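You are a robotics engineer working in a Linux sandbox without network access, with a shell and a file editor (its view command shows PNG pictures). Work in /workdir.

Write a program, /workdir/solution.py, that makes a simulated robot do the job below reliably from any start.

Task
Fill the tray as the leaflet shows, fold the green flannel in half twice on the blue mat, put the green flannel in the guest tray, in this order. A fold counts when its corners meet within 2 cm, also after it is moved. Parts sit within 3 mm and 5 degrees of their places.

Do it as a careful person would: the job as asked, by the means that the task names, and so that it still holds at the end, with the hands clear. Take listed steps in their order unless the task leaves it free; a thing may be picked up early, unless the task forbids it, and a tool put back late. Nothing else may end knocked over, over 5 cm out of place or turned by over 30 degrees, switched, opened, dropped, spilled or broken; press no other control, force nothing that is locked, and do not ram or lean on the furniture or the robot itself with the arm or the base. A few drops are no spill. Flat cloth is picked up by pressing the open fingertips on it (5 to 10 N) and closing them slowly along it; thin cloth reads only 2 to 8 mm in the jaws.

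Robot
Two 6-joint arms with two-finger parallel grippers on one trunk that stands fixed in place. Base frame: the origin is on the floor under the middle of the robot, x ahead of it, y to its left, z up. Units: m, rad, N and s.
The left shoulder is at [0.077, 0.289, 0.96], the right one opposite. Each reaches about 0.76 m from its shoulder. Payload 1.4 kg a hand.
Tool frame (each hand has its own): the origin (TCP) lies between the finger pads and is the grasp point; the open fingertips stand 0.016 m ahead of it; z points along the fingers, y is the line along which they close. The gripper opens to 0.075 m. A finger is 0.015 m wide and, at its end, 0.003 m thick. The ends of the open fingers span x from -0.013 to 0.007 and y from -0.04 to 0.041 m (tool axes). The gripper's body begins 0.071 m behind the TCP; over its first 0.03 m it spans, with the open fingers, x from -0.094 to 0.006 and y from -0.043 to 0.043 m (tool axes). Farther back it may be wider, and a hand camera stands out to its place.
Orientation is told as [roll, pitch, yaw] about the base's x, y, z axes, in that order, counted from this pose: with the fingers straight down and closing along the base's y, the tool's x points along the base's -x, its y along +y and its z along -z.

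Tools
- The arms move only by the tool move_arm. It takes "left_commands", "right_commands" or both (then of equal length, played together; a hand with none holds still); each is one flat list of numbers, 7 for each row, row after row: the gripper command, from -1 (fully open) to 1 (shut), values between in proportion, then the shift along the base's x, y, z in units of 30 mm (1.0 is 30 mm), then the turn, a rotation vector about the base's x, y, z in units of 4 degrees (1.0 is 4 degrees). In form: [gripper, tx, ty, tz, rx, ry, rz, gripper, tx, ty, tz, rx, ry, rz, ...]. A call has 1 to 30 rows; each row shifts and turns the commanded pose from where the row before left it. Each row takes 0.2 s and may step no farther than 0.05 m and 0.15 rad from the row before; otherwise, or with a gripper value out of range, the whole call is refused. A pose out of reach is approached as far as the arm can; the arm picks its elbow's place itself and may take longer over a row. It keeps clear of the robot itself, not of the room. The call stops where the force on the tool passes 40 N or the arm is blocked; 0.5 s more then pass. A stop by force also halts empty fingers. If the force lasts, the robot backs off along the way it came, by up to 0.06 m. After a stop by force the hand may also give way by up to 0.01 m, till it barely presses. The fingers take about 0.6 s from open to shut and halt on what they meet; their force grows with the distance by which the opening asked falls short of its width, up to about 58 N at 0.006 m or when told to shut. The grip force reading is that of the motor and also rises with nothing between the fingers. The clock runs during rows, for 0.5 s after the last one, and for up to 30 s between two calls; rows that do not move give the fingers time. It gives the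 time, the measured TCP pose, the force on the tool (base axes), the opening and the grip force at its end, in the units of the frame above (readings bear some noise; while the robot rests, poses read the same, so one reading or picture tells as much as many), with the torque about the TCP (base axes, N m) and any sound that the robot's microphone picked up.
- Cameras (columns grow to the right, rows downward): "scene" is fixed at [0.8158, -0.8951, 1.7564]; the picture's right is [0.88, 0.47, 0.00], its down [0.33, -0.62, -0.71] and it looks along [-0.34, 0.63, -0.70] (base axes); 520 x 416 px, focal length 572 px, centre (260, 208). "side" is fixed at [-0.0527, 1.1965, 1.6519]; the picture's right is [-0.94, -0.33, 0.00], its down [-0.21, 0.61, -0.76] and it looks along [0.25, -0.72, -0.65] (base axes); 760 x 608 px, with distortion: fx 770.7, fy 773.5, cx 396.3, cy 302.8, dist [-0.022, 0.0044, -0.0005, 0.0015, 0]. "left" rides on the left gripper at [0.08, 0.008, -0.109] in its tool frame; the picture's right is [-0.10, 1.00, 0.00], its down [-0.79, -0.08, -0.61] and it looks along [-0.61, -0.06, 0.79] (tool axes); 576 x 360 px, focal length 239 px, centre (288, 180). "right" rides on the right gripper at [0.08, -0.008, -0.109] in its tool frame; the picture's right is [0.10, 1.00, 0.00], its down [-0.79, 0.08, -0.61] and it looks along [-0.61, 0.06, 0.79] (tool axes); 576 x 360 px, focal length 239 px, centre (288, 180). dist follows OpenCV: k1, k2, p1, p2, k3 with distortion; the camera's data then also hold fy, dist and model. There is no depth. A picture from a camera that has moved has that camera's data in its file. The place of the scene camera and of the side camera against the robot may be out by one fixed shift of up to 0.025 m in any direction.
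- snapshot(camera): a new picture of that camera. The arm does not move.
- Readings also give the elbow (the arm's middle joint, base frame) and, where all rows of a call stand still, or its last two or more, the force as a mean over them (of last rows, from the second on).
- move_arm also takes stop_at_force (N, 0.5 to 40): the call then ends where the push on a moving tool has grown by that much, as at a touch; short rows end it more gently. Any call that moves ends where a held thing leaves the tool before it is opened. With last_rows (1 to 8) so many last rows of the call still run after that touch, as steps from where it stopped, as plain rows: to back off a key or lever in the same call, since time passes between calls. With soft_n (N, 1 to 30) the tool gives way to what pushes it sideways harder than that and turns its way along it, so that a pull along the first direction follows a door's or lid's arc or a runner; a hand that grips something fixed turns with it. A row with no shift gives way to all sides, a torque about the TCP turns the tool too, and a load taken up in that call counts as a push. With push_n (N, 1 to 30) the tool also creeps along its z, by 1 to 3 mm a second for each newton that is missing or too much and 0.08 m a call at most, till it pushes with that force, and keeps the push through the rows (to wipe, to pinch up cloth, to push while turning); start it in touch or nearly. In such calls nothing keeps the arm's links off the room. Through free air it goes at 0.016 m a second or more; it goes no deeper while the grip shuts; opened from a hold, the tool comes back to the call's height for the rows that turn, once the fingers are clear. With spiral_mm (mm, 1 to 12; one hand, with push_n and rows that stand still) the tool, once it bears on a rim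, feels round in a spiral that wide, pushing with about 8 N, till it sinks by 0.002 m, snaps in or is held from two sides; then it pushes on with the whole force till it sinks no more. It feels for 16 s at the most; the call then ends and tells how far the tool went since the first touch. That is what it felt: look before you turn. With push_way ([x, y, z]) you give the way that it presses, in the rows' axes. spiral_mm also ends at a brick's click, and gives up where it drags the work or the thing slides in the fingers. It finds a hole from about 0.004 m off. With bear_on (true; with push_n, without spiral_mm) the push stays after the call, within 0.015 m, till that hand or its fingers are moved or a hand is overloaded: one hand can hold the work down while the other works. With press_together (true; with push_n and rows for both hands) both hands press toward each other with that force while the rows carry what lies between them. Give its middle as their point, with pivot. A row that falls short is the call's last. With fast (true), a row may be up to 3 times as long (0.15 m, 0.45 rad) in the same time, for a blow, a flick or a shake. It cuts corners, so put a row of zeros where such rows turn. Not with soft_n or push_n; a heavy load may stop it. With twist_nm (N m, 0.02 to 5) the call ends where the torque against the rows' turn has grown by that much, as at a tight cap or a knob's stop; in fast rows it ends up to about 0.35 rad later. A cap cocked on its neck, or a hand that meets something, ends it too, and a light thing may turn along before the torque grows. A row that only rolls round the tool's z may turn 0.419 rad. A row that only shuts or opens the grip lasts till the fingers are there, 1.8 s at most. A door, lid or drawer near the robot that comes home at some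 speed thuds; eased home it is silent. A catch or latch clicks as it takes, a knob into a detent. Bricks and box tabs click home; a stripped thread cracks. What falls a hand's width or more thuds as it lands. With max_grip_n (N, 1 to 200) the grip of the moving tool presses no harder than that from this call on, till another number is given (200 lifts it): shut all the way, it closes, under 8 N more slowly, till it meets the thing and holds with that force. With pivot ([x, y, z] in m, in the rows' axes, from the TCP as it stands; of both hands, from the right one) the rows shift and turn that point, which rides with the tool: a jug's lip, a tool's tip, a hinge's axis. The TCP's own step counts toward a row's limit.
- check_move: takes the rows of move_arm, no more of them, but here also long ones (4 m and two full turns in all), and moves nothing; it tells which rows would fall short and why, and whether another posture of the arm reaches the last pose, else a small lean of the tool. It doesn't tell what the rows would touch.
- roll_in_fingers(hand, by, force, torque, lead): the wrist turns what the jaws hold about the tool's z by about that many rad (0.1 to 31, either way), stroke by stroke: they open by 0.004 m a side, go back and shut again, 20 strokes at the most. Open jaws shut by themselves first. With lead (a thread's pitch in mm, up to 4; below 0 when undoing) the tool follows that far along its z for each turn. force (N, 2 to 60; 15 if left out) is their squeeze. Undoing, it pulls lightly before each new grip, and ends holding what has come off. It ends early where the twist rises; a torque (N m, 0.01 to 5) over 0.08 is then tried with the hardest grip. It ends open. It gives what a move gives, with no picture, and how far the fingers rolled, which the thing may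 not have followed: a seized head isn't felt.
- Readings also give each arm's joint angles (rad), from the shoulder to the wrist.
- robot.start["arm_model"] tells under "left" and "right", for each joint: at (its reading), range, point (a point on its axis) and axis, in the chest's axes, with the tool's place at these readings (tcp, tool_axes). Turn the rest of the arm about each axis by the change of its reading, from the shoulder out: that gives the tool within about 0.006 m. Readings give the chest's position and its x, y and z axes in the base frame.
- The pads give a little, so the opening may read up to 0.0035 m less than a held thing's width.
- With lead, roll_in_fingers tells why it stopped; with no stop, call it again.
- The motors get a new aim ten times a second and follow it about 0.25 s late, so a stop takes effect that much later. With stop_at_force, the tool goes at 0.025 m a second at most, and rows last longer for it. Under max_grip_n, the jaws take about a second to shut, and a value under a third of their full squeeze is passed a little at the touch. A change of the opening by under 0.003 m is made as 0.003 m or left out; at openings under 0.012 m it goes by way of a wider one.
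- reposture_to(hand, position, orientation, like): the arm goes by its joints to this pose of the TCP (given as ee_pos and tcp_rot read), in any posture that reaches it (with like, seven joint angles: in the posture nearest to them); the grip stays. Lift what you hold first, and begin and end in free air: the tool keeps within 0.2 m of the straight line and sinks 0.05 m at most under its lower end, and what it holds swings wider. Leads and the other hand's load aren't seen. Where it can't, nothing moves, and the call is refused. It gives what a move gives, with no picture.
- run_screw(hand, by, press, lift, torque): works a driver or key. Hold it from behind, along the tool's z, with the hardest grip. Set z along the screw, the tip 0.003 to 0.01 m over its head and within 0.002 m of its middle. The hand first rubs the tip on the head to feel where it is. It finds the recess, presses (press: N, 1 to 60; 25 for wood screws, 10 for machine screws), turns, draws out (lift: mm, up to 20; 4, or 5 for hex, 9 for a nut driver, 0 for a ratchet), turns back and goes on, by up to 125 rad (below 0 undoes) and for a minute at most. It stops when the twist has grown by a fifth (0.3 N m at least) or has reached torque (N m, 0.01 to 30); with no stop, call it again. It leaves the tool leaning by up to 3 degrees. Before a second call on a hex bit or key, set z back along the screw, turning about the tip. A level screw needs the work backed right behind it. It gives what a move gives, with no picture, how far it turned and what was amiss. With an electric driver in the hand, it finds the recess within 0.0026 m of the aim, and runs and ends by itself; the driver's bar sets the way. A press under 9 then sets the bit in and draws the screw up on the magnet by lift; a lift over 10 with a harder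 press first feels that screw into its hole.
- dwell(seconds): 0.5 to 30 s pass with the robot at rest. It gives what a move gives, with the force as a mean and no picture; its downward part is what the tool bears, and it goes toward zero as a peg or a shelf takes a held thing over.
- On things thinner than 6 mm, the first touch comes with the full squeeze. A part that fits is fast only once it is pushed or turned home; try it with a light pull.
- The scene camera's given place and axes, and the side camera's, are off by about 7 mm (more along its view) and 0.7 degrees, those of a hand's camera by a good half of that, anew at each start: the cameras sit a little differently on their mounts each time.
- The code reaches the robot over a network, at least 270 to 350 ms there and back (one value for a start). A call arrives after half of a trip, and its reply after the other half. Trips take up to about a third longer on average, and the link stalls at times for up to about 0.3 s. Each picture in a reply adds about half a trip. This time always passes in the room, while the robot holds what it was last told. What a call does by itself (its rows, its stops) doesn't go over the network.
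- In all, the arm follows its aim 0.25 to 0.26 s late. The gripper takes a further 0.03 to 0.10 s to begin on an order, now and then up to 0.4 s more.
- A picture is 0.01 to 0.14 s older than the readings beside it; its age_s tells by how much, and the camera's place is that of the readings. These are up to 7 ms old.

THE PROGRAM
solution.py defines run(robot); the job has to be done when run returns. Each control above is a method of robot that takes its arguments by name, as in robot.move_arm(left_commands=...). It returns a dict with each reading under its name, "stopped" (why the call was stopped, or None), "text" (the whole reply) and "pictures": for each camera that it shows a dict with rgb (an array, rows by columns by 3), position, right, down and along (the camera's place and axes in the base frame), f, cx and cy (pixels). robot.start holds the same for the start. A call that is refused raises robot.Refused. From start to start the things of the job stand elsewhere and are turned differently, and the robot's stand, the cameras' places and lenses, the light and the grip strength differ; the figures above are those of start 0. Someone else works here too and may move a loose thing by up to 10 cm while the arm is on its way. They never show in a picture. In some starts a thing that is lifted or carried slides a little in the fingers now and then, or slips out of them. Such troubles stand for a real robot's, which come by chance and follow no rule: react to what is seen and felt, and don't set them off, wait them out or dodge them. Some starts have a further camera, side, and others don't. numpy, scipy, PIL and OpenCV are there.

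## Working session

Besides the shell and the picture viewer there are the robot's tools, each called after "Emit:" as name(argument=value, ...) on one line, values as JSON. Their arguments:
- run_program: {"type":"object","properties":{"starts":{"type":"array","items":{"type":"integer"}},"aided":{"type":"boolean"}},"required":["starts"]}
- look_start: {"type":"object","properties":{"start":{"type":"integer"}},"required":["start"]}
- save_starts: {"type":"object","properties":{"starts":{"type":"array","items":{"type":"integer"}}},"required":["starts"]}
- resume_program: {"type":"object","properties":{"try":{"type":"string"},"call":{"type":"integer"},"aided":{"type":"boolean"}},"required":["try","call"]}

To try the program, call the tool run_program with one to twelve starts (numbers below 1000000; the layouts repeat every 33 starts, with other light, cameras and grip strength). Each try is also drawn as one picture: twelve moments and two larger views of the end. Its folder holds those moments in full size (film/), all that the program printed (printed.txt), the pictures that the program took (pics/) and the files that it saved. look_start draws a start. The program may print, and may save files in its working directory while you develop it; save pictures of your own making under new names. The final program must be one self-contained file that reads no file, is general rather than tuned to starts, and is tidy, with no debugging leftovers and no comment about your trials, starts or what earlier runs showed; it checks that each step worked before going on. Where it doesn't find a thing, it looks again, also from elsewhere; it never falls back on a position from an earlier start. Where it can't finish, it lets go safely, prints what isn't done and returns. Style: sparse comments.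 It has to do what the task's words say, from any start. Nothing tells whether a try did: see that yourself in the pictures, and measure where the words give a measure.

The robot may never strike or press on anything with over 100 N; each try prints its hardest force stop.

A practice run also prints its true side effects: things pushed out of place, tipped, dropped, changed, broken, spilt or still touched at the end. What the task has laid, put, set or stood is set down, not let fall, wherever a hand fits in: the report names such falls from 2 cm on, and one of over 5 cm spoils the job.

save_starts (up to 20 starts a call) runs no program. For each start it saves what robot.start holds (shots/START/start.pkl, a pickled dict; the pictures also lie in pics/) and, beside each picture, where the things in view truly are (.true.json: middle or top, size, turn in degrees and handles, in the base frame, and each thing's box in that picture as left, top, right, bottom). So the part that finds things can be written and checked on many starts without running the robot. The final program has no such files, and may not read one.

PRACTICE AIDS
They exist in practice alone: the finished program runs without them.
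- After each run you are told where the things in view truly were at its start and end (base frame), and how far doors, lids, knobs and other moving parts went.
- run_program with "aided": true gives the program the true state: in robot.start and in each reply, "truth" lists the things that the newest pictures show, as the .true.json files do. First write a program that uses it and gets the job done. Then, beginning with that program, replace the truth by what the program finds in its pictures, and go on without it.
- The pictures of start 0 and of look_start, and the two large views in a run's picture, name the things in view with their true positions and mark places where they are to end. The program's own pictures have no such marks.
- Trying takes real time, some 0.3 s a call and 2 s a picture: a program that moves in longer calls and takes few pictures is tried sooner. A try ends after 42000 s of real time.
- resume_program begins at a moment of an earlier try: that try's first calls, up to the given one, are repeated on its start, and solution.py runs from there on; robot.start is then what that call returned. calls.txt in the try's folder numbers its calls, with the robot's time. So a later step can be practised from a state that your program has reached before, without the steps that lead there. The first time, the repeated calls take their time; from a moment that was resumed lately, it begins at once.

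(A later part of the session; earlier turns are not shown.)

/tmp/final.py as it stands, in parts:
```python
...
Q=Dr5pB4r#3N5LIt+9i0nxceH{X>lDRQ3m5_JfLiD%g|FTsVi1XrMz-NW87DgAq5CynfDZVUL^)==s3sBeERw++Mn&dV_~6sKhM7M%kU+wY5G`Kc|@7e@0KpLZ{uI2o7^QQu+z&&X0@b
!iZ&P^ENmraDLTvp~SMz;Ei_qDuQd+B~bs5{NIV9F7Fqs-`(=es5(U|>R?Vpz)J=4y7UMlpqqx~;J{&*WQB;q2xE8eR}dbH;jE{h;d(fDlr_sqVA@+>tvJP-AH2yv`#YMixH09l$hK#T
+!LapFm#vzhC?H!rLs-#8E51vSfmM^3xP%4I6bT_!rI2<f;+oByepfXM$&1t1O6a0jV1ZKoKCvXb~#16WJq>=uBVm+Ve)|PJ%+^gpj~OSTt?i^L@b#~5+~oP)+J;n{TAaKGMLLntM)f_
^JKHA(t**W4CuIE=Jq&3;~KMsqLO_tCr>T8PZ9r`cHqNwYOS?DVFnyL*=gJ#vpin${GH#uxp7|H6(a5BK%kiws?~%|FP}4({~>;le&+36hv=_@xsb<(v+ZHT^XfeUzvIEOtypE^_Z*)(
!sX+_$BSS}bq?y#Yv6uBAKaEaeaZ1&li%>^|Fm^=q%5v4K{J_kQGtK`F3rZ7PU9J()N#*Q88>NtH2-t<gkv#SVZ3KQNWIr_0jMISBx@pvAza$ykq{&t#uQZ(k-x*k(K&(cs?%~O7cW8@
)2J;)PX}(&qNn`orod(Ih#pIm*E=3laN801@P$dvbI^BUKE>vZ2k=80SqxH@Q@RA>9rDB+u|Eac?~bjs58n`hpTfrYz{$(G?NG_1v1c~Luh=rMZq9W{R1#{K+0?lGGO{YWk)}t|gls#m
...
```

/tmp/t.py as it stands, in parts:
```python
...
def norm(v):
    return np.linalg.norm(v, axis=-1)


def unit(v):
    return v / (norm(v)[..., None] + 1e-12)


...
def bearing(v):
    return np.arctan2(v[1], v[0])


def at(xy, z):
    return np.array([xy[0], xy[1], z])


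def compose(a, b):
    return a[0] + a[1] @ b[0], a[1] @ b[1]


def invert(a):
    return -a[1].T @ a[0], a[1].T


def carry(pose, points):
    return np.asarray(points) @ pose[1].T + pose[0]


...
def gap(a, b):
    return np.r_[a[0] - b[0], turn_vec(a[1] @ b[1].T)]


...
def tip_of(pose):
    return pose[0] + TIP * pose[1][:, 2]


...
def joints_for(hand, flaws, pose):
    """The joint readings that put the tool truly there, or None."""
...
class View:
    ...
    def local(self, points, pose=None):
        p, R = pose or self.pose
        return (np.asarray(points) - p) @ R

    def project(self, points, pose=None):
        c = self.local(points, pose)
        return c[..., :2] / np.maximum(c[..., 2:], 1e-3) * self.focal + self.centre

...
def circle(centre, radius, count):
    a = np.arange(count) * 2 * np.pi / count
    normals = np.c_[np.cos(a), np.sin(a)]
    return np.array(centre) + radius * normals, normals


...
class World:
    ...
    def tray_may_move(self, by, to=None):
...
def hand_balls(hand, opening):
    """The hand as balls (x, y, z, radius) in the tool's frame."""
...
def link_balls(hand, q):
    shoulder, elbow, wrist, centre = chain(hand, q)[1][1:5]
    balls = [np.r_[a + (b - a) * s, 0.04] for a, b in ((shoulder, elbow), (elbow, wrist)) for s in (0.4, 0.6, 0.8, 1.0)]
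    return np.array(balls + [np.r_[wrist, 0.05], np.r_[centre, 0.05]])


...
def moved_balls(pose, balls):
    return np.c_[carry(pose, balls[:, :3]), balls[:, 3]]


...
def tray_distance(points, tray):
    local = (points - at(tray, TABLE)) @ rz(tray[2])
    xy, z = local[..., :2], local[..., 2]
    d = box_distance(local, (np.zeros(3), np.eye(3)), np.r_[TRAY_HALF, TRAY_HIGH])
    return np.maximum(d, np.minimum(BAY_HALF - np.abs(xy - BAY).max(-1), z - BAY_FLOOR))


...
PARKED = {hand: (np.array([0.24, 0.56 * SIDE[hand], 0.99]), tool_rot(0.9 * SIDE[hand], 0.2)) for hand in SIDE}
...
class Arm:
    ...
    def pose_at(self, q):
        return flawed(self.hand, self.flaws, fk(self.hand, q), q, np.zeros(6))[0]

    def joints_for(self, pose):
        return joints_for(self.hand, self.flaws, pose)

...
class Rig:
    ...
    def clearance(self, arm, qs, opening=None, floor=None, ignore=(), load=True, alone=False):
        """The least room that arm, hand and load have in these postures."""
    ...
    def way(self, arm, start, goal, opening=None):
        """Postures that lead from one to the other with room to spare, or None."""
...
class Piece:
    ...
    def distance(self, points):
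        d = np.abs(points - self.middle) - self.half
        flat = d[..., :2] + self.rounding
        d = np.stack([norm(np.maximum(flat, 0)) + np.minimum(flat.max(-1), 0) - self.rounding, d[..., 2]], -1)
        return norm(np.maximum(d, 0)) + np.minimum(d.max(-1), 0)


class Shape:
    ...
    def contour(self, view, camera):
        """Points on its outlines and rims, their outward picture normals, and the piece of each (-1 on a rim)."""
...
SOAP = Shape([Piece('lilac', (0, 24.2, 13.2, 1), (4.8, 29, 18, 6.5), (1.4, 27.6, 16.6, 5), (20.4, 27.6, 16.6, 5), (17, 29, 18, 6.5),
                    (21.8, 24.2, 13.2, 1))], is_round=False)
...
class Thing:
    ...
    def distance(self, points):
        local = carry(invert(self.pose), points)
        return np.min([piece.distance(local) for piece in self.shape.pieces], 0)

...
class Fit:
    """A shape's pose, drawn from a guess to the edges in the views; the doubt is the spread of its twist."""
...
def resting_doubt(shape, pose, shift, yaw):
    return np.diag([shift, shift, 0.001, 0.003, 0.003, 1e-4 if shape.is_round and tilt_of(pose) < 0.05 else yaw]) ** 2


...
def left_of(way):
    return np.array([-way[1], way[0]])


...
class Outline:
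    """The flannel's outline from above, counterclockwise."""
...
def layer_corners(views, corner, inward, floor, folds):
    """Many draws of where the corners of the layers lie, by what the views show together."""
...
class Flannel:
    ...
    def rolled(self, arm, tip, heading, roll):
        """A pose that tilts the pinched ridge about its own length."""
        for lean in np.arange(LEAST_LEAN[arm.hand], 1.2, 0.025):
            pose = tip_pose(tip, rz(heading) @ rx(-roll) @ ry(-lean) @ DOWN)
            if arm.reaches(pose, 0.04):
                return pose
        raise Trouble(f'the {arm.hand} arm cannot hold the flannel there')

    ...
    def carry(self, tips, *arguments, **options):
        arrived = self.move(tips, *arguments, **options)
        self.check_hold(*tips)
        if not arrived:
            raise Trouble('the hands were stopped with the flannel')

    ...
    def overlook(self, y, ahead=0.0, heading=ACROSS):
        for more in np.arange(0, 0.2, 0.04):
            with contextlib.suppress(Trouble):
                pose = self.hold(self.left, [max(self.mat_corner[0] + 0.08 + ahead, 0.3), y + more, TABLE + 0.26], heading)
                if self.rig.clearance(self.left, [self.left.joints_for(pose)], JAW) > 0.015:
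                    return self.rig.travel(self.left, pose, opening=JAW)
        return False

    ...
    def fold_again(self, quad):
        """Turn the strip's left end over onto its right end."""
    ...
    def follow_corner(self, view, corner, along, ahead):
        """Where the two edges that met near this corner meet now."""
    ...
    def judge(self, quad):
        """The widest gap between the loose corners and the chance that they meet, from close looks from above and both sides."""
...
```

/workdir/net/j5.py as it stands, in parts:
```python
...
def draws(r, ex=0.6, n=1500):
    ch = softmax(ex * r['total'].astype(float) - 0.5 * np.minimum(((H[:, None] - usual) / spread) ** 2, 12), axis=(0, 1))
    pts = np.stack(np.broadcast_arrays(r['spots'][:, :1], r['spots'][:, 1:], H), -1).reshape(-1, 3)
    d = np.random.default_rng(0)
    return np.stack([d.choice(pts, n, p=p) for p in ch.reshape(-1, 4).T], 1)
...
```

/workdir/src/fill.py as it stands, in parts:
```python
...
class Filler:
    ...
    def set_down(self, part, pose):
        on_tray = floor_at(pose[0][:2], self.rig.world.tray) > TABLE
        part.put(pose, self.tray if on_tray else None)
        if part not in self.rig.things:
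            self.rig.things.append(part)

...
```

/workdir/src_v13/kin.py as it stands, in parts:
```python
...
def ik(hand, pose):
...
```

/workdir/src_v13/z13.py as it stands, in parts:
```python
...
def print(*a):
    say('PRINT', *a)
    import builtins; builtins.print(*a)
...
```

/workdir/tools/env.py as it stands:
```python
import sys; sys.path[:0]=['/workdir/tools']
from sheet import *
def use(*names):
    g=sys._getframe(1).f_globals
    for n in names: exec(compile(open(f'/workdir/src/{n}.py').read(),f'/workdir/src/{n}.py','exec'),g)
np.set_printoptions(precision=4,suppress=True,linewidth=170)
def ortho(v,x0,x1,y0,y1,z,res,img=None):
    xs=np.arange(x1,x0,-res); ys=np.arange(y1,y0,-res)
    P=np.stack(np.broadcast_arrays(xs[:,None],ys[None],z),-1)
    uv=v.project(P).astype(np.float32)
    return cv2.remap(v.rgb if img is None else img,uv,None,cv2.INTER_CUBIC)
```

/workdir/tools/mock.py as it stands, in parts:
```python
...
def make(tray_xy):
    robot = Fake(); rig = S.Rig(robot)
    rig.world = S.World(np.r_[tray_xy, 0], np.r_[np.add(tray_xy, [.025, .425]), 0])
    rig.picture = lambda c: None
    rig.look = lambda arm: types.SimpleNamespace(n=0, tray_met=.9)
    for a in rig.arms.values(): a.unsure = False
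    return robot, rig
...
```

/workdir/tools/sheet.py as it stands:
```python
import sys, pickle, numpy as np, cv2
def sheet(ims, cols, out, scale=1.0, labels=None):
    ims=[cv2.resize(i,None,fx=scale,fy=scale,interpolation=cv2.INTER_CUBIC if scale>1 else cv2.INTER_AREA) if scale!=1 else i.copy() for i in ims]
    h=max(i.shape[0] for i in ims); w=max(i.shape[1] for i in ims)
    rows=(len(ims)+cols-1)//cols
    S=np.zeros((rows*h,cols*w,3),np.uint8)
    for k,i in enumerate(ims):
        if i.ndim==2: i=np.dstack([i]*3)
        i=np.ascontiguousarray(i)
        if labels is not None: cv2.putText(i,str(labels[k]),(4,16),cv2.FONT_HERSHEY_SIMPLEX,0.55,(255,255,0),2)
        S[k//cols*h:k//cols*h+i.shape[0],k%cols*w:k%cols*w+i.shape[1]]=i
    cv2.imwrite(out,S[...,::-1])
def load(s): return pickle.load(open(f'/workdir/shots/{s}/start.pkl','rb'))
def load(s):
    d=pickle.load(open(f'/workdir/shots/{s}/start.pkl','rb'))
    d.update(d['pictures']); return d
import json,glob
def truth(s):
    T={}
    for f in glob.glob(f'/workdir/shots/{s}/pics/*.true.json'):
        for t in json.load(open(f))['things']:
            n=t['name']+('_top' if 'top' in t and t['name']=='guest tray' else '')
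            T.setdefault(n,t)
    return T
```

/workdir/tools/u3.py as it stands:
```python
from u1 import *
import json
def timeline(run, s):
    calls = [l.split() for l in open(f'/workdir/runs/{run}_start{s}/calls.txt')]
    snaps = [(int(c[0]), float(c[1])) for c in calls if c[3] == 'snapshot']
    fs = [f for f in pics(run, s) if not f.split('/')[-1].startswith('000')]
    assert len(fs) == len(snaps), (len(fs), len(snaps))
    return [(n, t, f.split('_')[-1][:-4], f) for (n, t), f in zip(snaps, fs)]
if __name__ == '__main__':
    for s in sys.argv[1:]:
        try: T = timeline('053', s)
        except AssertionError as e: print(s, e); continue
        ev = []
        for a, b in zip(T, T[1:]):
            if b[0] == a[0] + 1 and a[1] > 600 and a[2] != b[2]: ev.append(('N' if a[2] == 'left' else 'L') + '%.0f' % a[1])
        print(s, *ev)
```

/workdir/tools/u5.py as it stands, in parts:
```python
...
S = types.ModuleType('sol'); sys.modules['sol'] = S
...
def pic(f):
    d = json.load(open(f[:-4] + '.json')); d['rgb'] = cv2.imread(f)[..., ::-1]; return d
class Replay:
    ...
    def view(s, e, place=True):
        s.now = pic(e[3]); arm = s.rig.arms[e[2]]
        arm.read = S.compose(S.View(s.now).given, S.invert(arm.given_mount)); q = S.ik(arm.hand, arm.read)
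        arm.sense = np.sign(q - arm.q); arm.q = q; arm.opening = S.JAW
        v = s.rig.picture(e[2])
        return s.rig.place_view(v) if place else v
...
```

```bash
cd /workdir/tools; cat > w13.py <<'E'
from u5 import *
np.set_printoptions(precision=3, suppress=True, linewidth=170)
st, lo, hi = int(sys.argv[1]), float(sys.argv[2]), float(sys.argv[3])
R = Replay('058', st); rig = R.rig; rig.world.tray_may_move(.002)
dish, soap = rig.things[5], rig.things[7]
for e in R.T:
    if not lo < e[1] < hi or e[2] not in S.SIDE: continue
    v = R.view(e); p = soap
    F = S.Fit(p.shape, p.pose, [v], S.resting_doubt(p.shape, p.pose, .004, .05), [dish.host] + [t for t in rig.things if t is not p], (9, 6, 4, 3, 2, 2))
    o = S.Outline(rig.world, [v], .008); arm = rig.arms[e[2]]
    b = S.moved_balls(arm.pose, S.hand_balls(e[2], .075))
    print(e[:3], S.gap(F.pose, p.pose)[:2], 'm%.2f s%.1f' % (F.met, F.seen), 'tip', S.tip_of(arm.pose), 'room %.3f' % (soap.distance(b[:, :3]) - b[:, 3]).min(), o.found and (o.points.min(0), o.points.max(0)), flush=True)
print(rig.world.tray)
E
(SOL=/tmp/t.py python w13.py 241 990 1095 > /tmp/a.txt &  SOL=/tmp/t.py python w13.py 253 1380 1495 > /tmp/b.txt; wait); cat /tmp/a.txt; echo; cat /tmp/b.txt; sed -n 505,540p ../runs/058_start241/calls.txt | awk '{printf "%s %s %s | ", $1, $2, substr($4,1,4)}'; python - <<'E'
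from env import *
ims=[cv2.resize(cv2.imread(f)[40:300,120:440,::-1],None,fx=2.5,fy=2.5,interpolation=cv2.INTER_CUBIC) for f in ('/workdir/runs/058_start241/film/10_1018s.png','/workdir/runs/058_start241/film/11_1157s.png')]
sheet(ims,2,'/workdir/v/a.png',1)
E
```

```text
(509, 1004.4, 'left') [0. 0.] m0.00 s0.0 tip [0.304 0.445 0.989] room 0.437 (array([0.309, 0.362]), array([0.475, 0.514]))
(511, 1007.0, 'left') [0. 0.] m0.00 s0.0 tip [0.305 0.306 0.989] room 0.331 (array([0.309, 0.226]), array([0.475, 0.513]))
(513, 1011.2, 'left') [ 0.001 -0.002] m0.61 s0.6 tip [0.303 0.305 0.989] room 0.324 (array([0.309, 0.182]), array([0.477, 0.516]))
(521, 1032.5, 'right') [0.003 0.001] m0.88 s0.2 tip [0.32  0.146 0.846] room 0.141 (array([0.306, 0.195]), array([0.6  , 0.765]))
(528, 1055.1, 'left') [0. 0.] m0.00 s0.0 tip [0.303 0.219 0.988] room 0.278 (array([0.302, 0.179]), array([0.472, 0.349]))
(530, 1059.4, 'left') [0. 0.] m0.00 s0.0 tip [0.303 0.218 0.989] room 0.281 (array([0.302, 0.177]), array([0.474, 0.345]))
(533, 1069.7, 'right') [0. 0.] m0.00 s0.0 tip [0.336 0.161 0.815] room 0.088 (array([0.303, 0.18 ]), array([0.478, 0.356]))
(535, 1074.1, 'right') [0. 0.] m0.00 s0.0 tip [0.317 0.183 0.806] room 0.122 (array([0.302, 0.176]), array([0.514, 0.408]))
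(537, 1077.5, 'right') [ 0.002 -0.004] m0.90 s0.3 tip [0.293 0.178 0.812] room 0.156 (array([0.303, 0.181]), array([0.483, 0.359]))
(539, 1080.8, 'right') [0. 0.] m0.00 s0.0 tip [0.254 0.184 0.826] room 0.169 (array([0.303, 0.181]), array([0.472, 0.275]))
(542, 1092.2, 'right') [ 0.004 -0.002] m0.88 s0.7 tip [ 0.388 -0.033  0.955] room 0.194 (array([0.303, 0.181]), array([0.425, 0.365]))
[ 0.407 -0.002 -0.003]

(648, 1380.5, 'left') [0. 0.] m0.00 s0.0 tip [0.418 0.504 0.827] room 0.364 (array([0.325, 0.422]), array([0.495, 0.583]))
(656, 1401.2, 'left') [0. 0.] m0.00 s0.0 tip [0.299 0.452 0.991] room 0.441 (array([0.322, 0.362]), array([0.484, 0.528]))
(658, 1404.0, 'left') [0. 0.] m0.00 s0.0 tip [0.3   0.314 0.994] room 0.337 (array([0.323, 0.224]), array([0.483, 0.525]))
(660, 1408.3, 'left') [ 0.001 -0.002] m0.50 s0.6 tip [0.296 0.314 0.994] room 0.333 (array([0.321, 0.197]), array([0.487, 0.529]))
(668, 1429.6, 'right') [ 0. -0.] m0.89 s0.2 tip [0.334 0.156 0.842] room 0.131 (array([0.323, 0.209]), array([0.62 , 0.803]))
(675, 1451.9, 'left') [0. 0.] m0.00 s0.0 tip [0.296 0.231 0.993] room 0.288 (array([0.319, 0.207]), array([0.489, 0.377]))
(677, 1456.3, 'left') [0. 0.] m0.00 s0.0 tip [0.297 0.232 0.995] room 0.291 (array([0.319, 0.203]), array([0.494, 0.375]))
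(680, 1466.4, 'right') [0. 0.] m0.00 s0.0 tip [0.348 0.152 0.811] room 0.075 (array([0.32 , 0.207]), array([0.5  , 0.371]))
(682, 1471.7, 'right') [0. 0.] m0.00 s0.0 tip [0.331 0.207 0.814] room 0.127 (array([0.32 , 0.205]), array([0.536, 0.405]))
(684, 1475.0, 'right') [ 0.002 -0.004] m0.82 s0.2 tip [0.313 0.189 0.813] room 0.144 (array([0.32 , 0.209]), array([0.536, 0.389]))
(686, 1478.2, 'right') [0. 0.] m0.00 s0.0 tip [0.281 0.199 0.835] room 0.159 (array([0.32 , 0.207]), array([0.518, 0.377]))
(689, 1489.6, 'right') [ 0.001 -0.003] m0.80 s0.7 tip [ 0.393 -0.033  0.952] room 0.191 (array([0.32 , 0.207]), array([0.448, 0.385]))
[0.408 0.    0.004]
505 993.8 move | 506 995.7 move | 507 1001.8 move | 508 1004.0 move | 509 1004.4 snap | 510 1006.7 move | 511 1007.0 snap | 512 1010.9 move | 513 1011.2 snap | 514 1014.2 move | 515 1016.0 move | 516 1018.2 move | 517 1021.2 move | 518 1022.8 move | 519 1026.3 move | 520 1032.2 move | 521 1032.5 snap | 522 1038.7 move | 523 1042.6 move | 524 1045.0 move | 525 1049.2 move | 526 1051.1 move | 527 1054.8 move | 528 1055.1 snap | 529 1059.1 move | 530 1059.4 snap | 531 1063.4 move | 532 1069.3 move | 533 1069.7 snap | 534 1073.8 move | 535 1074.1 snap | 536 1077.2 move | 537 1077.5 snap | 538 1080.5 move | 539 1080.8 snap | 540 1087.2 move | 
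```

View /workdir/v/a.png

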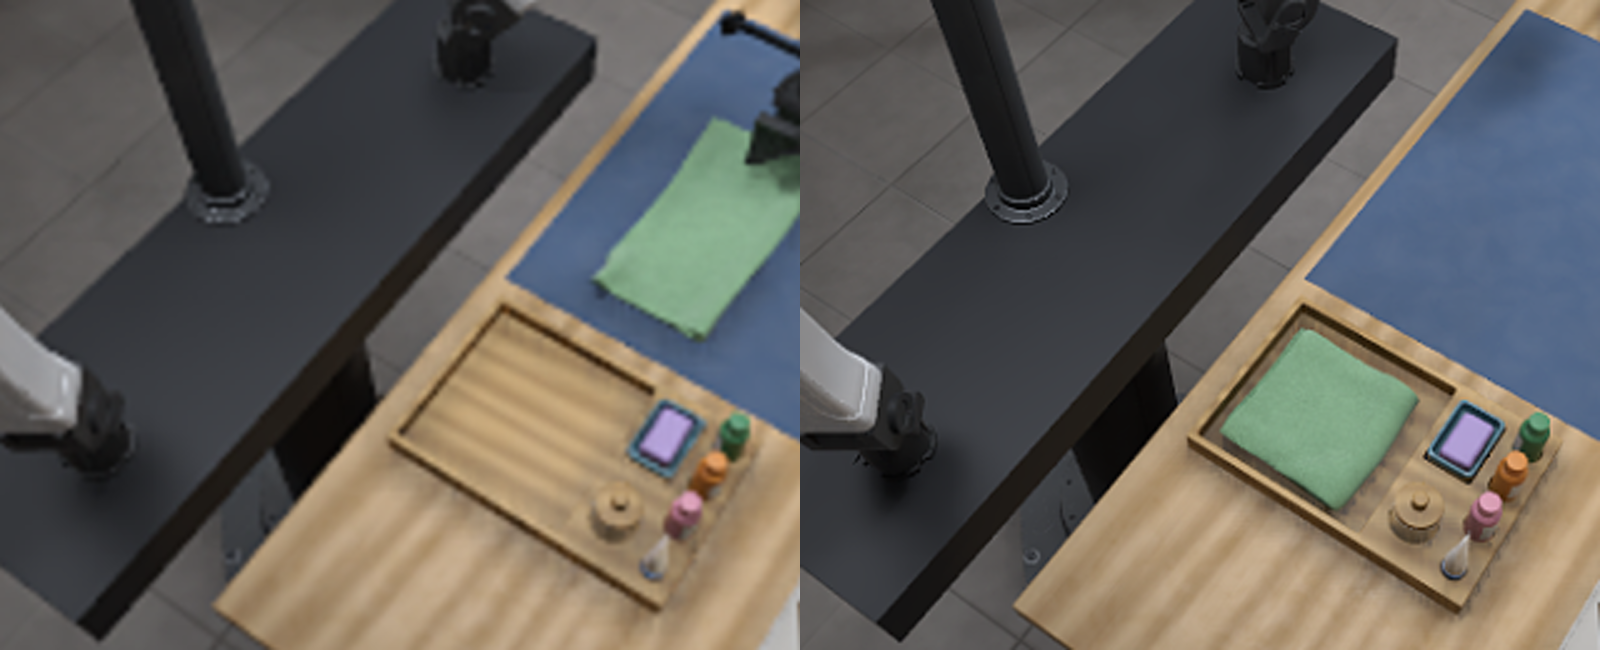

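```bash
cd /workdir/tools; cat > m8.py <<'E'
from mock import *
np.set_printoptions(precision=3, suppress=True, linewidth=170)
def trial(tray, corner, show=True):
    robot, rig = make(tray); f = S.Filler(rig)
    for p in f.parts: f.set_down(p, p.seat); p.seated = True
    F = S.Flannel(rig); c = np.array(corner)
    quad = c + np.array([[0, 0], [.16, 0], [.16, .32], [0, .32]])
    F.follow_corner = lambda view, corner, *a: corner
    S.layer_corners = lambda *a: np.zeros((5, 4, 3))
    F.overlook(F.station[1] + .11); F.fold_again(quad); n = len(robot.trace)
    F.overlook(c[1] + .03); F.overlook(c[1] + .03, -.04, 0.)
    m = len(robot.trace)
    F.judge(c + np.array([[0, 0], [.16, 0], [.16, .16], [0, .16]]))
    for name, tr in (('fold', robot.trace[:n]), ('overlook', robot.trace[n:m]), ('judge', robot.trace[m:])):
        best = {}
        for k, (poses, op) in enumerate(tr):
            for h in S.SIDE:
                q = S.ik(h, poses[h]); pose = rig.arms[h].pose_at(q); B = S.hand_balls(h, round(op[h], 3)); L = S.link_balls(h, q); b = np.vstack([S.moved_balls(pose, B), L]); B = np.vstack([B, L])
                for p in f.parts + ['tray']:
                    d = (S.tray_distance(b[:, :3], rig.world.tray) if p == 'tray' else p.distance(b[:, :3])) - b[:, 3]; nm = getattr(p, 'name', p)
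                    if d.min() < best.get(nm, (.03,))[0]: best[nm] = (round(d.min(), 4), h, len(tr) - k, round(op[h], 3), B[d.argmin()], b[d.argmin()][:3], S.tip_of(pose))
        for k, v in best.items(): print(tray, corner, name, k, *v)
if __name__ == '__main__':
    for tray, corner in (((.407, -.002), (.309, .19)), ((.408, 0), (.323, .209)), ((.355, .05), (.315, .25))): trial(tray, corner)
E
python m8.py; sed -n 236,246p ../src/kin.py; sed -n 1,127p ../src/cam.py | grep -n -A22 "def mask_gripper"; ls ../runs/005_start15/pics | grep png | tr '\n' ' '
```

```text
(0.407, -0.002) (0.309, 0.19) fold tray 0.0146 left 20 0.035 [-0.087 -0.04  -0.066  0.008] [0.459 0.114 0.789] [0.372 0.205 0.776]
(0.407, -0.002) (0.309, 0.19) fold dish 0.0157 left 18 0.035 [-0.087 -0.04  -0.066  0.008] [0.459 0.093 0.799] [0.372 0.182 0.78 ]
(0.407, -0.002) (0.309, 0.19) fold soap 0.0163 left 17 0.035 [-0.087 -0.04  -0.066  0.008] [0.459 0.083 0.805] [0.372 0.171 0.783]
(0.408, 0) (0.323, 0.209) fold tray 0.0214 left 19 0.035 [-0.087 -0.04  -0.066  0.008] [0.473 0.123 0.793] [0.386 0.213 0.777]
(0.408, 0) (0.323, 0.209) fold dish 0.0228 left 17 0.035 [-0.087 -0.04  -0.066  0.008] [0.473 0.102 0.805] [0.386 0.19  0.783]
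(0.408, 0) (0.323, 0.209) fold soap 0.023 left 17 0.035 [-0.087 -0.04  -0.066  0.008] [0.473 0.102 0.805] [0.386 0.19  0.783]
(0.355, 0.05) (0.315, 0.25) fold tray 0.0252 left 20 0.035 [-0.087 -0.04  -0.066  0.008] [0.465 0.176 0.796] [0.378 0.265 0.776]
(0.355, 0.05) (0.315, 0.25) fold green bottle 0.0095 left 16 0.035 [-0.087 -0.04  -0.066  0.008] [0.465 0.138 0.822] [0.378 0.224 0.79 ]
(0.355, 0.05) (0.315, 0.25) fold dish 0.0263 left 18 0.035 [-0.07  -0.04  -0.066  0.008] [0.448 0.155 0.807] [0.378 0.242 0.781]
(0.355, 0.05) (0.315, 0.25) fold soap 0.0245 left 17 0.035 [-0.053 -0.04  -0.066  0.008] [0.431 0.145 0.814] [0.378 0.231 0.785]
(0.355, 0.05) (0.315, 0.25) judge green bottle 0.027 right 68 0.075 [-0.007  0.041  0.016  0.   ] [0.485 0.107 0.854] [0.448 0.09  0.846]
    return q - flaws[:6] - flaws[6:12] * gravity_torques(*chain(hand, q))


# A finger's slices in the tool's frame: z, x of its far edge, thickness.
FINGER = np.array([[0.016, -0.007, 0.0035], [-0.011, -0.030, 0.008], [-0.025, -0.044, 0.014],
                   [-0.040, -0.066, 0.020], [-0.048, -0.095, 0.023], [-0.071, -0.095, 0.025]])
FINGER_NEAR = 0.006


def finger_corners(opening, side):
    return np.array([[[x, side * (opening / 2 + y), z] for x in (far, FINGER_NEAR) for y in (0, thick)] for z, far, thick in FINGER])
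92:    def mask_gripper(self, mount, opening):
93-        for side in (-1, 1):
94-            slices = finger_corners(opening, side)
95-            for pair in zip(slices, slices[1:]):
96-                self.free[self.hull(np.vstack(pair), mount, 2)] = 0
97-        body = list(itertools.product((-0.095, 0.008), (-0.046, 0.046), (-0.058, -0.1)))
98-        self.free[self.hull(body, mount, 2)] = 0
99-
100-
101-# Edges of the open fingers as their camera sees them, in mm in the tool's frame.
102-FINGER_EDGES = np.array([
103-    [5.1, -39.8, 15.8, 5.1, -44.5, -10.8], [5.3, -44.2, -10.9, 5.6, -59.4, -47.8], [-6.5, -37.2, 15.4, 2.3, -37.5, 16.2],
104-    [-44.7, -38.8, -27.8, -4.9, -36.7, 16.7], [5.5, 38.6, 15.9, -3.7, 38.1, 14.7], [-5.2, 37.6, 15.8, -52.6, 40.5, -37.2],
105-    [5.1, 45.7, -11.1, 5.0, 41.0, 15.7], [5.5, 62.8, -53.2, 5.3, 45.4, -11.2], [5.2, -38.4, 15.1, 7.1, -40.3, 14.1],
106-    [5.8, 41.1, 15.3, 4.3, 38.4, 15.7], [11.9, -56.3, -55.6, 3.6, -61.8, -67.6], [7.7, 61.3, -60.0, 7.5, 61.1, -53.9]]) / 1000
107-
108-
109-def fit_mount(views, mount):
110-    """The camera's true pose in the tool's frame, from the outline of the open fingers."""
111-    view, image = views[0], np.mean([v.light for v in views], 0)
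112-    spans = [(e[:3], e[3:], np.linspace(0.15, 0.85, max(3, int(norm(e[3:] - e[:3]) / 0.003)))) for e in FINGER_EDGES]
113-    points = np.vstack([a + shares[:, None] * (b - a) for a, b, shares in spans])
114-    normals = view.normals(points, np.vstack([np.tile(unit(b - a), (len(shares), 1)) for a, b, shares in spans]), mount)ls: cannot access '../runs/005_start15/pics': No such file or directory
```

```bash
cd /workdir/tools; cat > w14.py <<'E'
from u5 import *
from sheet import sheet
R = Replay('058', 232); ims = []
arm = R.rig.arms['right']
for n in (232, 255):
    e = next(e for e in R.T if e[0] == n); v = S.View(pic(e[3])); K = 2.2
    im = cv2.resize((255 * (v.rgb / 255.) ** .5).astype(np.uint8), None, fx=K, fy=K, interpolation=cv2.INTER_CUBIC)
    for x, z, col in ((.006, -.071, (255, 0, 0)), (.006, -.085, (0, 255, 0))):
        for y in np.arange(-.08, .081, .01):
            u = (v.project(np.array([[x, y, z]]), arm.mount)[0] + .5) * K; cv2.circle(im, tuple(u.astype(int)), 2 + 2 * (round(abs(y), 2) in (0, .04)), col, -1)
    ims.append(im[300:, 150:1100])
R = Replay('058', 241)
for n in (521,):
    e = next(e for e in R.T if e[0] == n); ims.append(cv2.resize((255 * (pic(e[3])['rgb'] / 255.) ** .5).astype(np.uint8), (950, 492)))
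e = [e for e in R.T if e[0] < 505 and e[2] == 'right'][-1]; ims.append(cv2.resize((255 * (pic(e[3])['rgb'] / 255.) ** .5).astype(np.uint8), (950, 492)))
sheet(ims, 2, '/workdir/v/a.png', 1)
E
SOL=/tmp/t.py python w14.py
```

```text
(no output)
```

View /workdir/v/a.png

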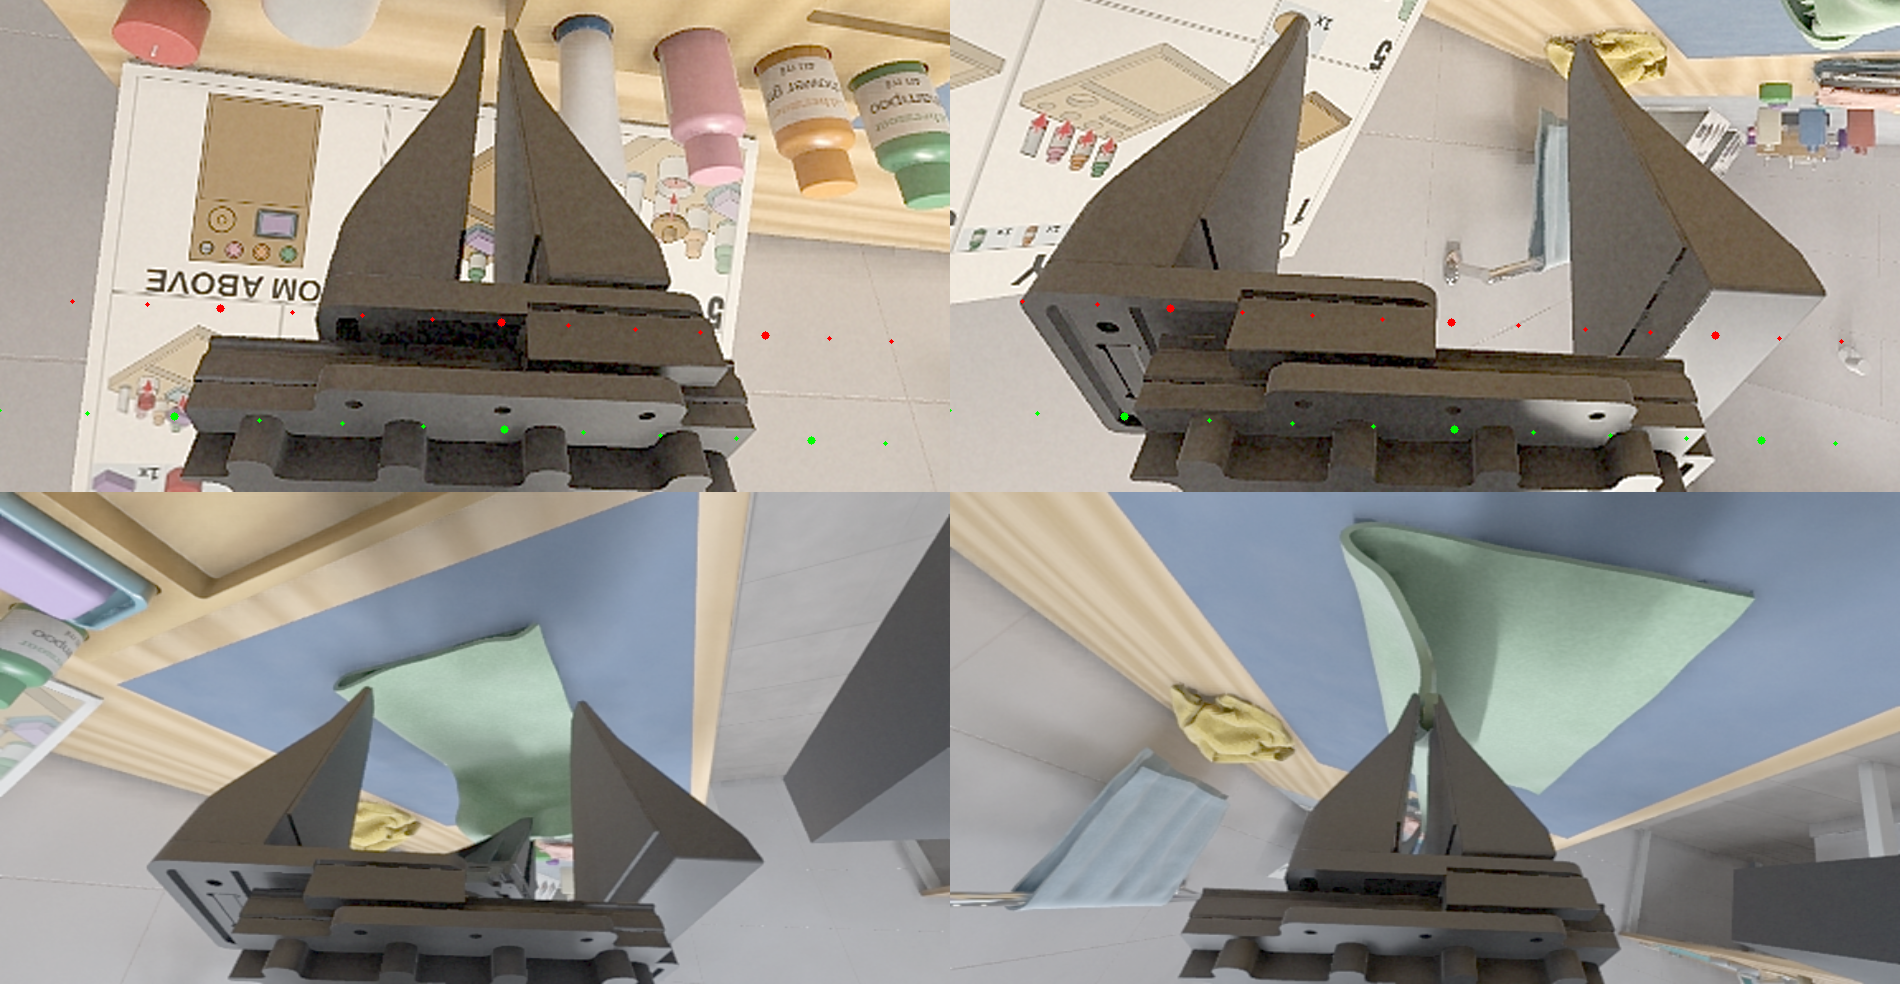

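```bash
cd /workdir; grep -h "down2" runs/05[12]*/say.txt | cut -c1-140 | head -30; cd tools; cat > w15.py <<'E'
from u5 import *
np.set_printoptions(precision=3, suppress=True, linewidth=170)
for st, ns in ((241, (509, 511, 513, 521)), (253, (656, 658, 660, 668))):
    R = Replay('058', st); rig = R.rig; rig.world.tray_may_move(.002)
    V = [R.view(e) for e in R.T if e[0] in ns]
    quad = S.Outline(rig.world, V[:3], .008).quad(); print(st, quad.tolist())
    ahead = S.unit(quad[1] - quad[0] + quad[2] - quad[3]); along = S.unit(quad[0] - quad[3]); F = S.Flannel(rig)
    corner = F.follow_corner(V[3], quad[0], -along, ahead); draws = S.layer_corners([V[3]], corner, S.unit(ahead - along), S.TABLE, 1)
    tuck = 0.85 * np.median((draws[:, -1] - draws[:, 0])[:, :2] @ ahead); print(corner, along, tuck)
    end = corner + (0.063 + min(abs(tuck) / 2, 0.01)) * S.left_of(along) - 0.036 * along; heading = S.bearing(S.left_of(along))
    P = [F.rolled(F.left, S.at(end + y * along, .74 + z), heading, -roll) for y, z, roll in ((0, .036, 1.05), (0.028, 0.036, 0.95), (0.045, 0.04, 0.9), (0.062, 0.045, 0.85), (0.07, 0.11, 0.5))]
    for pose in P:
        B = S.hand_balls('left', .035); b = np.vstack([S.moved_balls(pose, B), S.link_balls('left', F.left.joints_for(pose))]); d = rig.things[7].distance(b[:, :3]) - b[:, 3]
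        print('  ', '%.3f' % d.min(), b[d.argmin()], F.left.joints_for(pose), 'all %.3f' % rig.clearance(F.left, [F.left.joints_for(pose)], .035, 0, alone=True))
E
SOL=/tmp/t.py python w15.py
```

```text
[519 1070s] down2 (-1,-0,35) 0 | T ((356,216,9),(337,213,6),(339,258,46),(334,231,51)) open 0.24 | l 0 (-47,-29,-26) w6.8
[610 1188s] down2 (2,-2,35) 0 | T ((360,198,61),(352,160,3),(357,160,15),(352,180,55)) open 0.24 | l 0 (-57,6,26) w6.8
[711 1401s] down2 (3,3,35) 320 | T ((400,178,16),(365,189,42),(382,244,64),(362,177,3)) open 0.25 | l 0 (-31,-44,-19) w7.4
[870 1818s] down2 (5,3,36) 0 | T ((361,196,8),(342,200,7),(351,241,56),(346,219,60)) open 0.26 | l 2 (-59,7,20) w7.4
[634 1285s] down2 (-1,1,35) 0 | T ((328,255,54),(329,220,3),(330,217,9),(320,241,56)) open 0.25 | l 0 (-59,4,19) w6.7
[639 1313s] down2 (-1,3,31) 0 | T ((317,233,6),(320,243,33),(329,263,51),(324,238,3)) open 0.26 | l 2 (-58,-11,20) w8.7
[1147 2614s] down2 (2,-3,30) 0 | T ((379,218,9),(355,229,55),(380,244,61),(367,224,3)) open 0.24 | l 2 (-51,-16,31) w6.5
[635 1177s] down2 (-0,1,37) 0 | T ((339,206,60),(332,167,3),(332,165,16),(320,173,28)) open 0.24 | l 0 (-52,7,23) w6.6
[714 1446s] down2 (3,2,35) 0 | T ((387,276,76),(365,226,3),(381,218,8),(355,248,59)) open 0.24 | l 0 (-44,15,41) w6.9
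[873 1881s] down2 (5,4,36) 0 | T ((338,250,10),(334,264,45),(337,296,57),(333,254,5)) open 0.27 | l 2 (-66,7,21) w10.1
[1067 2412s] down2 (6,4,34) 0 | T ((367,280,66),(358,238,4),(358,237,11),(363,237,35)) open 0.25 | l 0 (-58,1,32) w7.1
[595 1224s] down2 (-0,2,35) 0 | T ((352,162,7),(363,159,3),(371,219,60),(345,172,35)) open 0.25 | l 2 (-47,20,25) w9.0
[877 1981s] down2 (-3,-1,31) 0 | T ((328,181,7),(319,205,43),(331,226,50),(333,180,3)) open 0.25 | l 2 (-56,16,19) w6.7
[1123 2602s] down2 (-0,-1,32) 0 | T ((314,179,4),(302,177,3),(309,180,27),(330,231,45)) open 0.25 | l 3 (-47,28,13) w5.9
[628 1253s] down2 (-1,-1,35) 0 | T ((366,195,62),(361,149,4),(357,153,8),(353,173,57)) open 0.23 | l 0 (-55,10,27) w7.0
[891 1988s] down2 (0,-1,37) 0 | T ((325,166,3),(342,211,76),(367,179,14),(324,162,10)) open 0.24 | l 2 (-23,-15,-23) w6.5
[1094 2545s] down2 (2,1,35) 0 | T ((311,171,3),(326,227,53),(317,167,21),(304,168,7)) open 0.25 | l 1 (-51,28,18) w6.7
[672 1388s] down2 (-6,0,34) 0 | T ((361,179,36),(376,207,48),(378,150,3),(382,145,7)) open 0.24 | l 1 (-59,19,14) w8.1
[813 1785s] down2 (-2,0,33) 0 | T ((411,180,73),(394,143,9),(399,141,14),(385,167,49)) open 0.23 | l 0 (-41,0,40) w7.7
[1198 2803s] down2 (-7,1,33) 0 | T ((363,194,32),(367,190,39),(371,157,10),(368,159,4)) open 0.25 | l 1 (-57,-4,6) w6.6
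[1547 3715s] down2 (-1,3,32) 0 | T ((357,159,7),(351,157,12),(351,177,42),(351,200,48)) open 0.26 | l 2 (-70,-13,10) w6.6
[595 1182s] down2 (4,-1,36) 0 | T ((374,284,56),(355,240,3),(368,231,19),(380,234,19)) open 0.26 | l 0 (-55,9,20) w6.7
[529 1101s] down2 (0,1,33) 0 | T ((323,245,63),(318,217,3),(321,211,7),(325,215,30)) open 0.25 | l 3 (-57,-31,-3) w6.5
[587 1115s] down2 (-1,3,34) 0 | T ((383,226,49),(364,173,8),(367,172,13),(353,205,55)) open 0.27 | l 0 (-41,16,15) w10.1
[788 1634s] down2 (-0,1,33) 0 | T ((343,180,32),(348,227,56),(340,178,3),(338,176,9)) open 0.26 | l 1 (-57,21,23) w6.7
[642 1286s] down2 (5,-3,30) 0 | T ((344,214,42),(340,183,46),(336,168,8),(332,172,5)) open 0.25 | l 0 (-57,17,12) w6.7
[975 2175s] down2 (4,-0,33) 0 | T ((332,164,3),(333,163,8),(331,167,30),(350,214,53)) open 0.25 | l 3 (-43,23,20) w7.2
[813 1702s] down2 (-2,-2,38) 80 | T ((367,235,3),(384,287,59),(399,241,17),(378,233,8)) open 0.24 | l 2 (-33,-16,-21) w6.1
[1130 2529s] down2 (0,-3,40) 160 | T ((443,199,9),(418,201,3),(419,243,53),(395,225,47)) open 0.23 | l 0 (-35,-38,-31) w8.7
[1600 3823s] down2 (-2,-5,41) 160 | T ((373,207,3),(382,213,9),(372,231,52),(390,272,51)) open 0.23 | l 3 (-43,38,10) w8.1
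241 [[0.3137689440534583, 0.1856748426698819], [0.4658361528219799, 0.18730616596692423], [0.47653766846659784, 0.5128916719331275], [0.3132398888841767, 0.5045408897108565]]
[0.31  0.195] [ 0.002 -1.   ] -0.0028512495401010344
   0.047 [0.461 0.126 0.79  0.008] [0.569 1.153 1.273 1.457 2.391 0.924] all 0.023
   0.025 [0.462 0.1   0.8   0.008] [0.604 1.126 1.24  1.436 2.304 0.886] all 0.017
   0.021 [0.462 0.085 0.81  0.008] [0.626 1.114 1.205 1.447 2.258 0.876] all 0.019
   0.019 [0.462 0.081 0.809 0.008] [0.646 1.103 1.166 1.461 2.213 0.868] all 0.019
   0.102 [0.47  0.095 0.887 0.   ] [0.564 0.731 1.379 1.303 1.986 0.643] all 0.081
253 [[0.3233517133201872, 0.19905451028054993], [0.48099919935351465, 0.20422950001849044], [0.4815542586412576, 0.5243051578364661], [0.3240100923695548, 0.5189122649682932]]
[0.326 0.209] [-0.002 -1.   ] 0.0023776689251605223
   0.045 [0.422 0.079 0.867 0.05 ] [0.547 1.155 1.252 1.409 2.407 0.787] all 0.030
   0.031 [0.477 0.114 0.8   0.008] [0.583 1.127 1.22  1.39  2.318 0.752] all 0.021
   0.023 [0.477 0.098 0.81  0.008] [0.605 1.114 1.187 1.403 2.271 0.743] all 0.023
   0.020 [0.477 0.095 0.809 0.008] [0.625 1.103 1.149 1.418 2.224 0.736] all 0.020
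   0.103 [0.456 0.115 0.881 0.   ] [0.54  0.739 1.355 1.269 1.989 0.512] all 0.082
```

```bash
cd /workdir/tools; cat > w15.py <<'E'
from u5 import *
from sheet import sheet
np.set_printoptions(precision=3, suppress=True, linewidth=170); ims = []; labs = []
for st, ns in ((241, (513, 521, 530, 533, 535, 537, 539, 542)), (253, (660, 668, 677, 680, 682, 684, 686, 689))):
    R = Replay('058', st); rig = R.rig; rig.world.tray_may_move(.002); arm = rig.arms['right']; Q = []
    for e in R.T:
        if e[0] in ns:
            v = R.view(e)
            if e[2] == 'right': Q.append(arm.q.copy())
            soap = rig.things[7]; uv = v.project(S.carry(soap.pose, S.SOAP.middle)[None])[0]; d = S.norm(v.pose[0] - soap.pose[0])
            if v.local(soap.pose[0][None])[0, 2] > .02 and -60 < uv[0] < 640 and -60 < uv[1] < 400:
                w = int(.07 * 239 / v.local(soap.pose[0][None])[0, 2]); K = 300 / (2 * w); M = np.array([[K, 0, -K * (uv[0] - w)], [0, K, -K * (uv[1] - w)]])
                im = cv2.warpAffine(np.ascontiguousarray(v.rgb), M, (300, 300), flags=cv2.INTER_CUBIC)
                for u in v.project(S.carry(soap.pose, S.SOAP.contour(v, S.compose(S.invert(soap.pose), v.pose))[0])): cv2.circle(im, tuple((M @ np.r_[u, 1]).astype(int)), 1, (255, 0, 0), -1)
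                ims.append(im); labs.append('%d %d' % (st, e[0]))
    P = arm.joints_for(S.PARKED['right']); rig.arms['left'].drift *= 0
    for a, b in zip([P, Q[0], P] + Q[1:5] + [P], [Q[0], P] + Q[1:5] + [P, Q[5]]):
        route = rig.way(arm, a, b, .075) or [b]; qs = [a] + route; best = (1,)
        for p, q in zip(qs, qs[1:]):
            for s in np.linspace(0, 1, 60):
                j = p + (q - p) * s; B = np.vstack([S.moved_balls(arm.pose_at(j), S.hand_balls('right', .075)), S.link_balls('right', j)]); d = soap.distance(B[:, :3]) - B[:, 3]
                if d.min() < best[0]: best = d.min(), B[d.argmin()]
        print(st, len(route), '%.3f' % best[0], best[1], b)
sheet(ims, 6, '/workdir/v/a.png', 1, labs)
E
SOL=/tmp/t.py python w15.py
```

```text
241 1 0.085 [0.443 0.015 0.866 0.   ] [1.077 0.736 1.276 0.643 1.536 0.114]
241 1 0.085 [0.443 0.015 0.866 0.   ] [-1.017  0.13   1.61   1.122  1.527 -0.039]
241 1 0.069 [0.457 0.088 0.852 0.   ] [0.872 1.059 0.876 1.011 1.247 1.496]
241 1 0.071 [0.425 0.088 0.838 0.   ] [0.988 0.774 1.49  0.196 1.146 0.101]
241 1 0.123 [0.369 0.11  0.843 0.   ] [1.091 1.121 0.675 1.054 1.52  0.55 ]
241 1 0.153 [0.383 0.15  0.884 0.   ] [1.133 1.072 0.721 1.17  1.529 1.284]
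241 2 0.104 [0.415 0.016 0.875 0.   ] [-1.017  0.13   1.61   1.122  1.527 -0.039]
241 1 0.194 [ 0.417 -0.058  0.956  0.   ] [0.701 0.622 1.01  1.327 1.528 0.099]
253 1 0.080 [0.445 0.034 0.863 0.   ] [1.036 0.871 1.055 0.808 1.564 0.01 ]
253 1 0.080 [0.445 0.034 0.863 0.   ] [-0.963  0.144  1.607  1.195  1.585 -0.063]
253 1 0.058 [0.458 0.079 0.843 0.   ] [0.872 0.862 1.278 0.77  1.376 1.944]
253 1 0.075 [0.448 0.084 0.857 0.   ] [ 0.985  0.9    1.226  0.392  1.197 -0.152]
253 1 0.128 [0.387 0.141 0.856 0.   ] [1.054 0.953 1.034 0.738 1.547 0.506]
253 1 0.143 [0.397 0.143 0.888 0.   ] [1.083 1.065 0.716 1.144 1.563 1.272]
253 1 0.096 [0.423 0.02  0.87  0.   ] [-0.963  0.144  1.607  1.195  1.585 -0.063]
253 1 0.191 [ 0.422 -0.057  0.953  0.   ] [ 0.676  0.738  0.837  1.464  1.561 -0.003]
```

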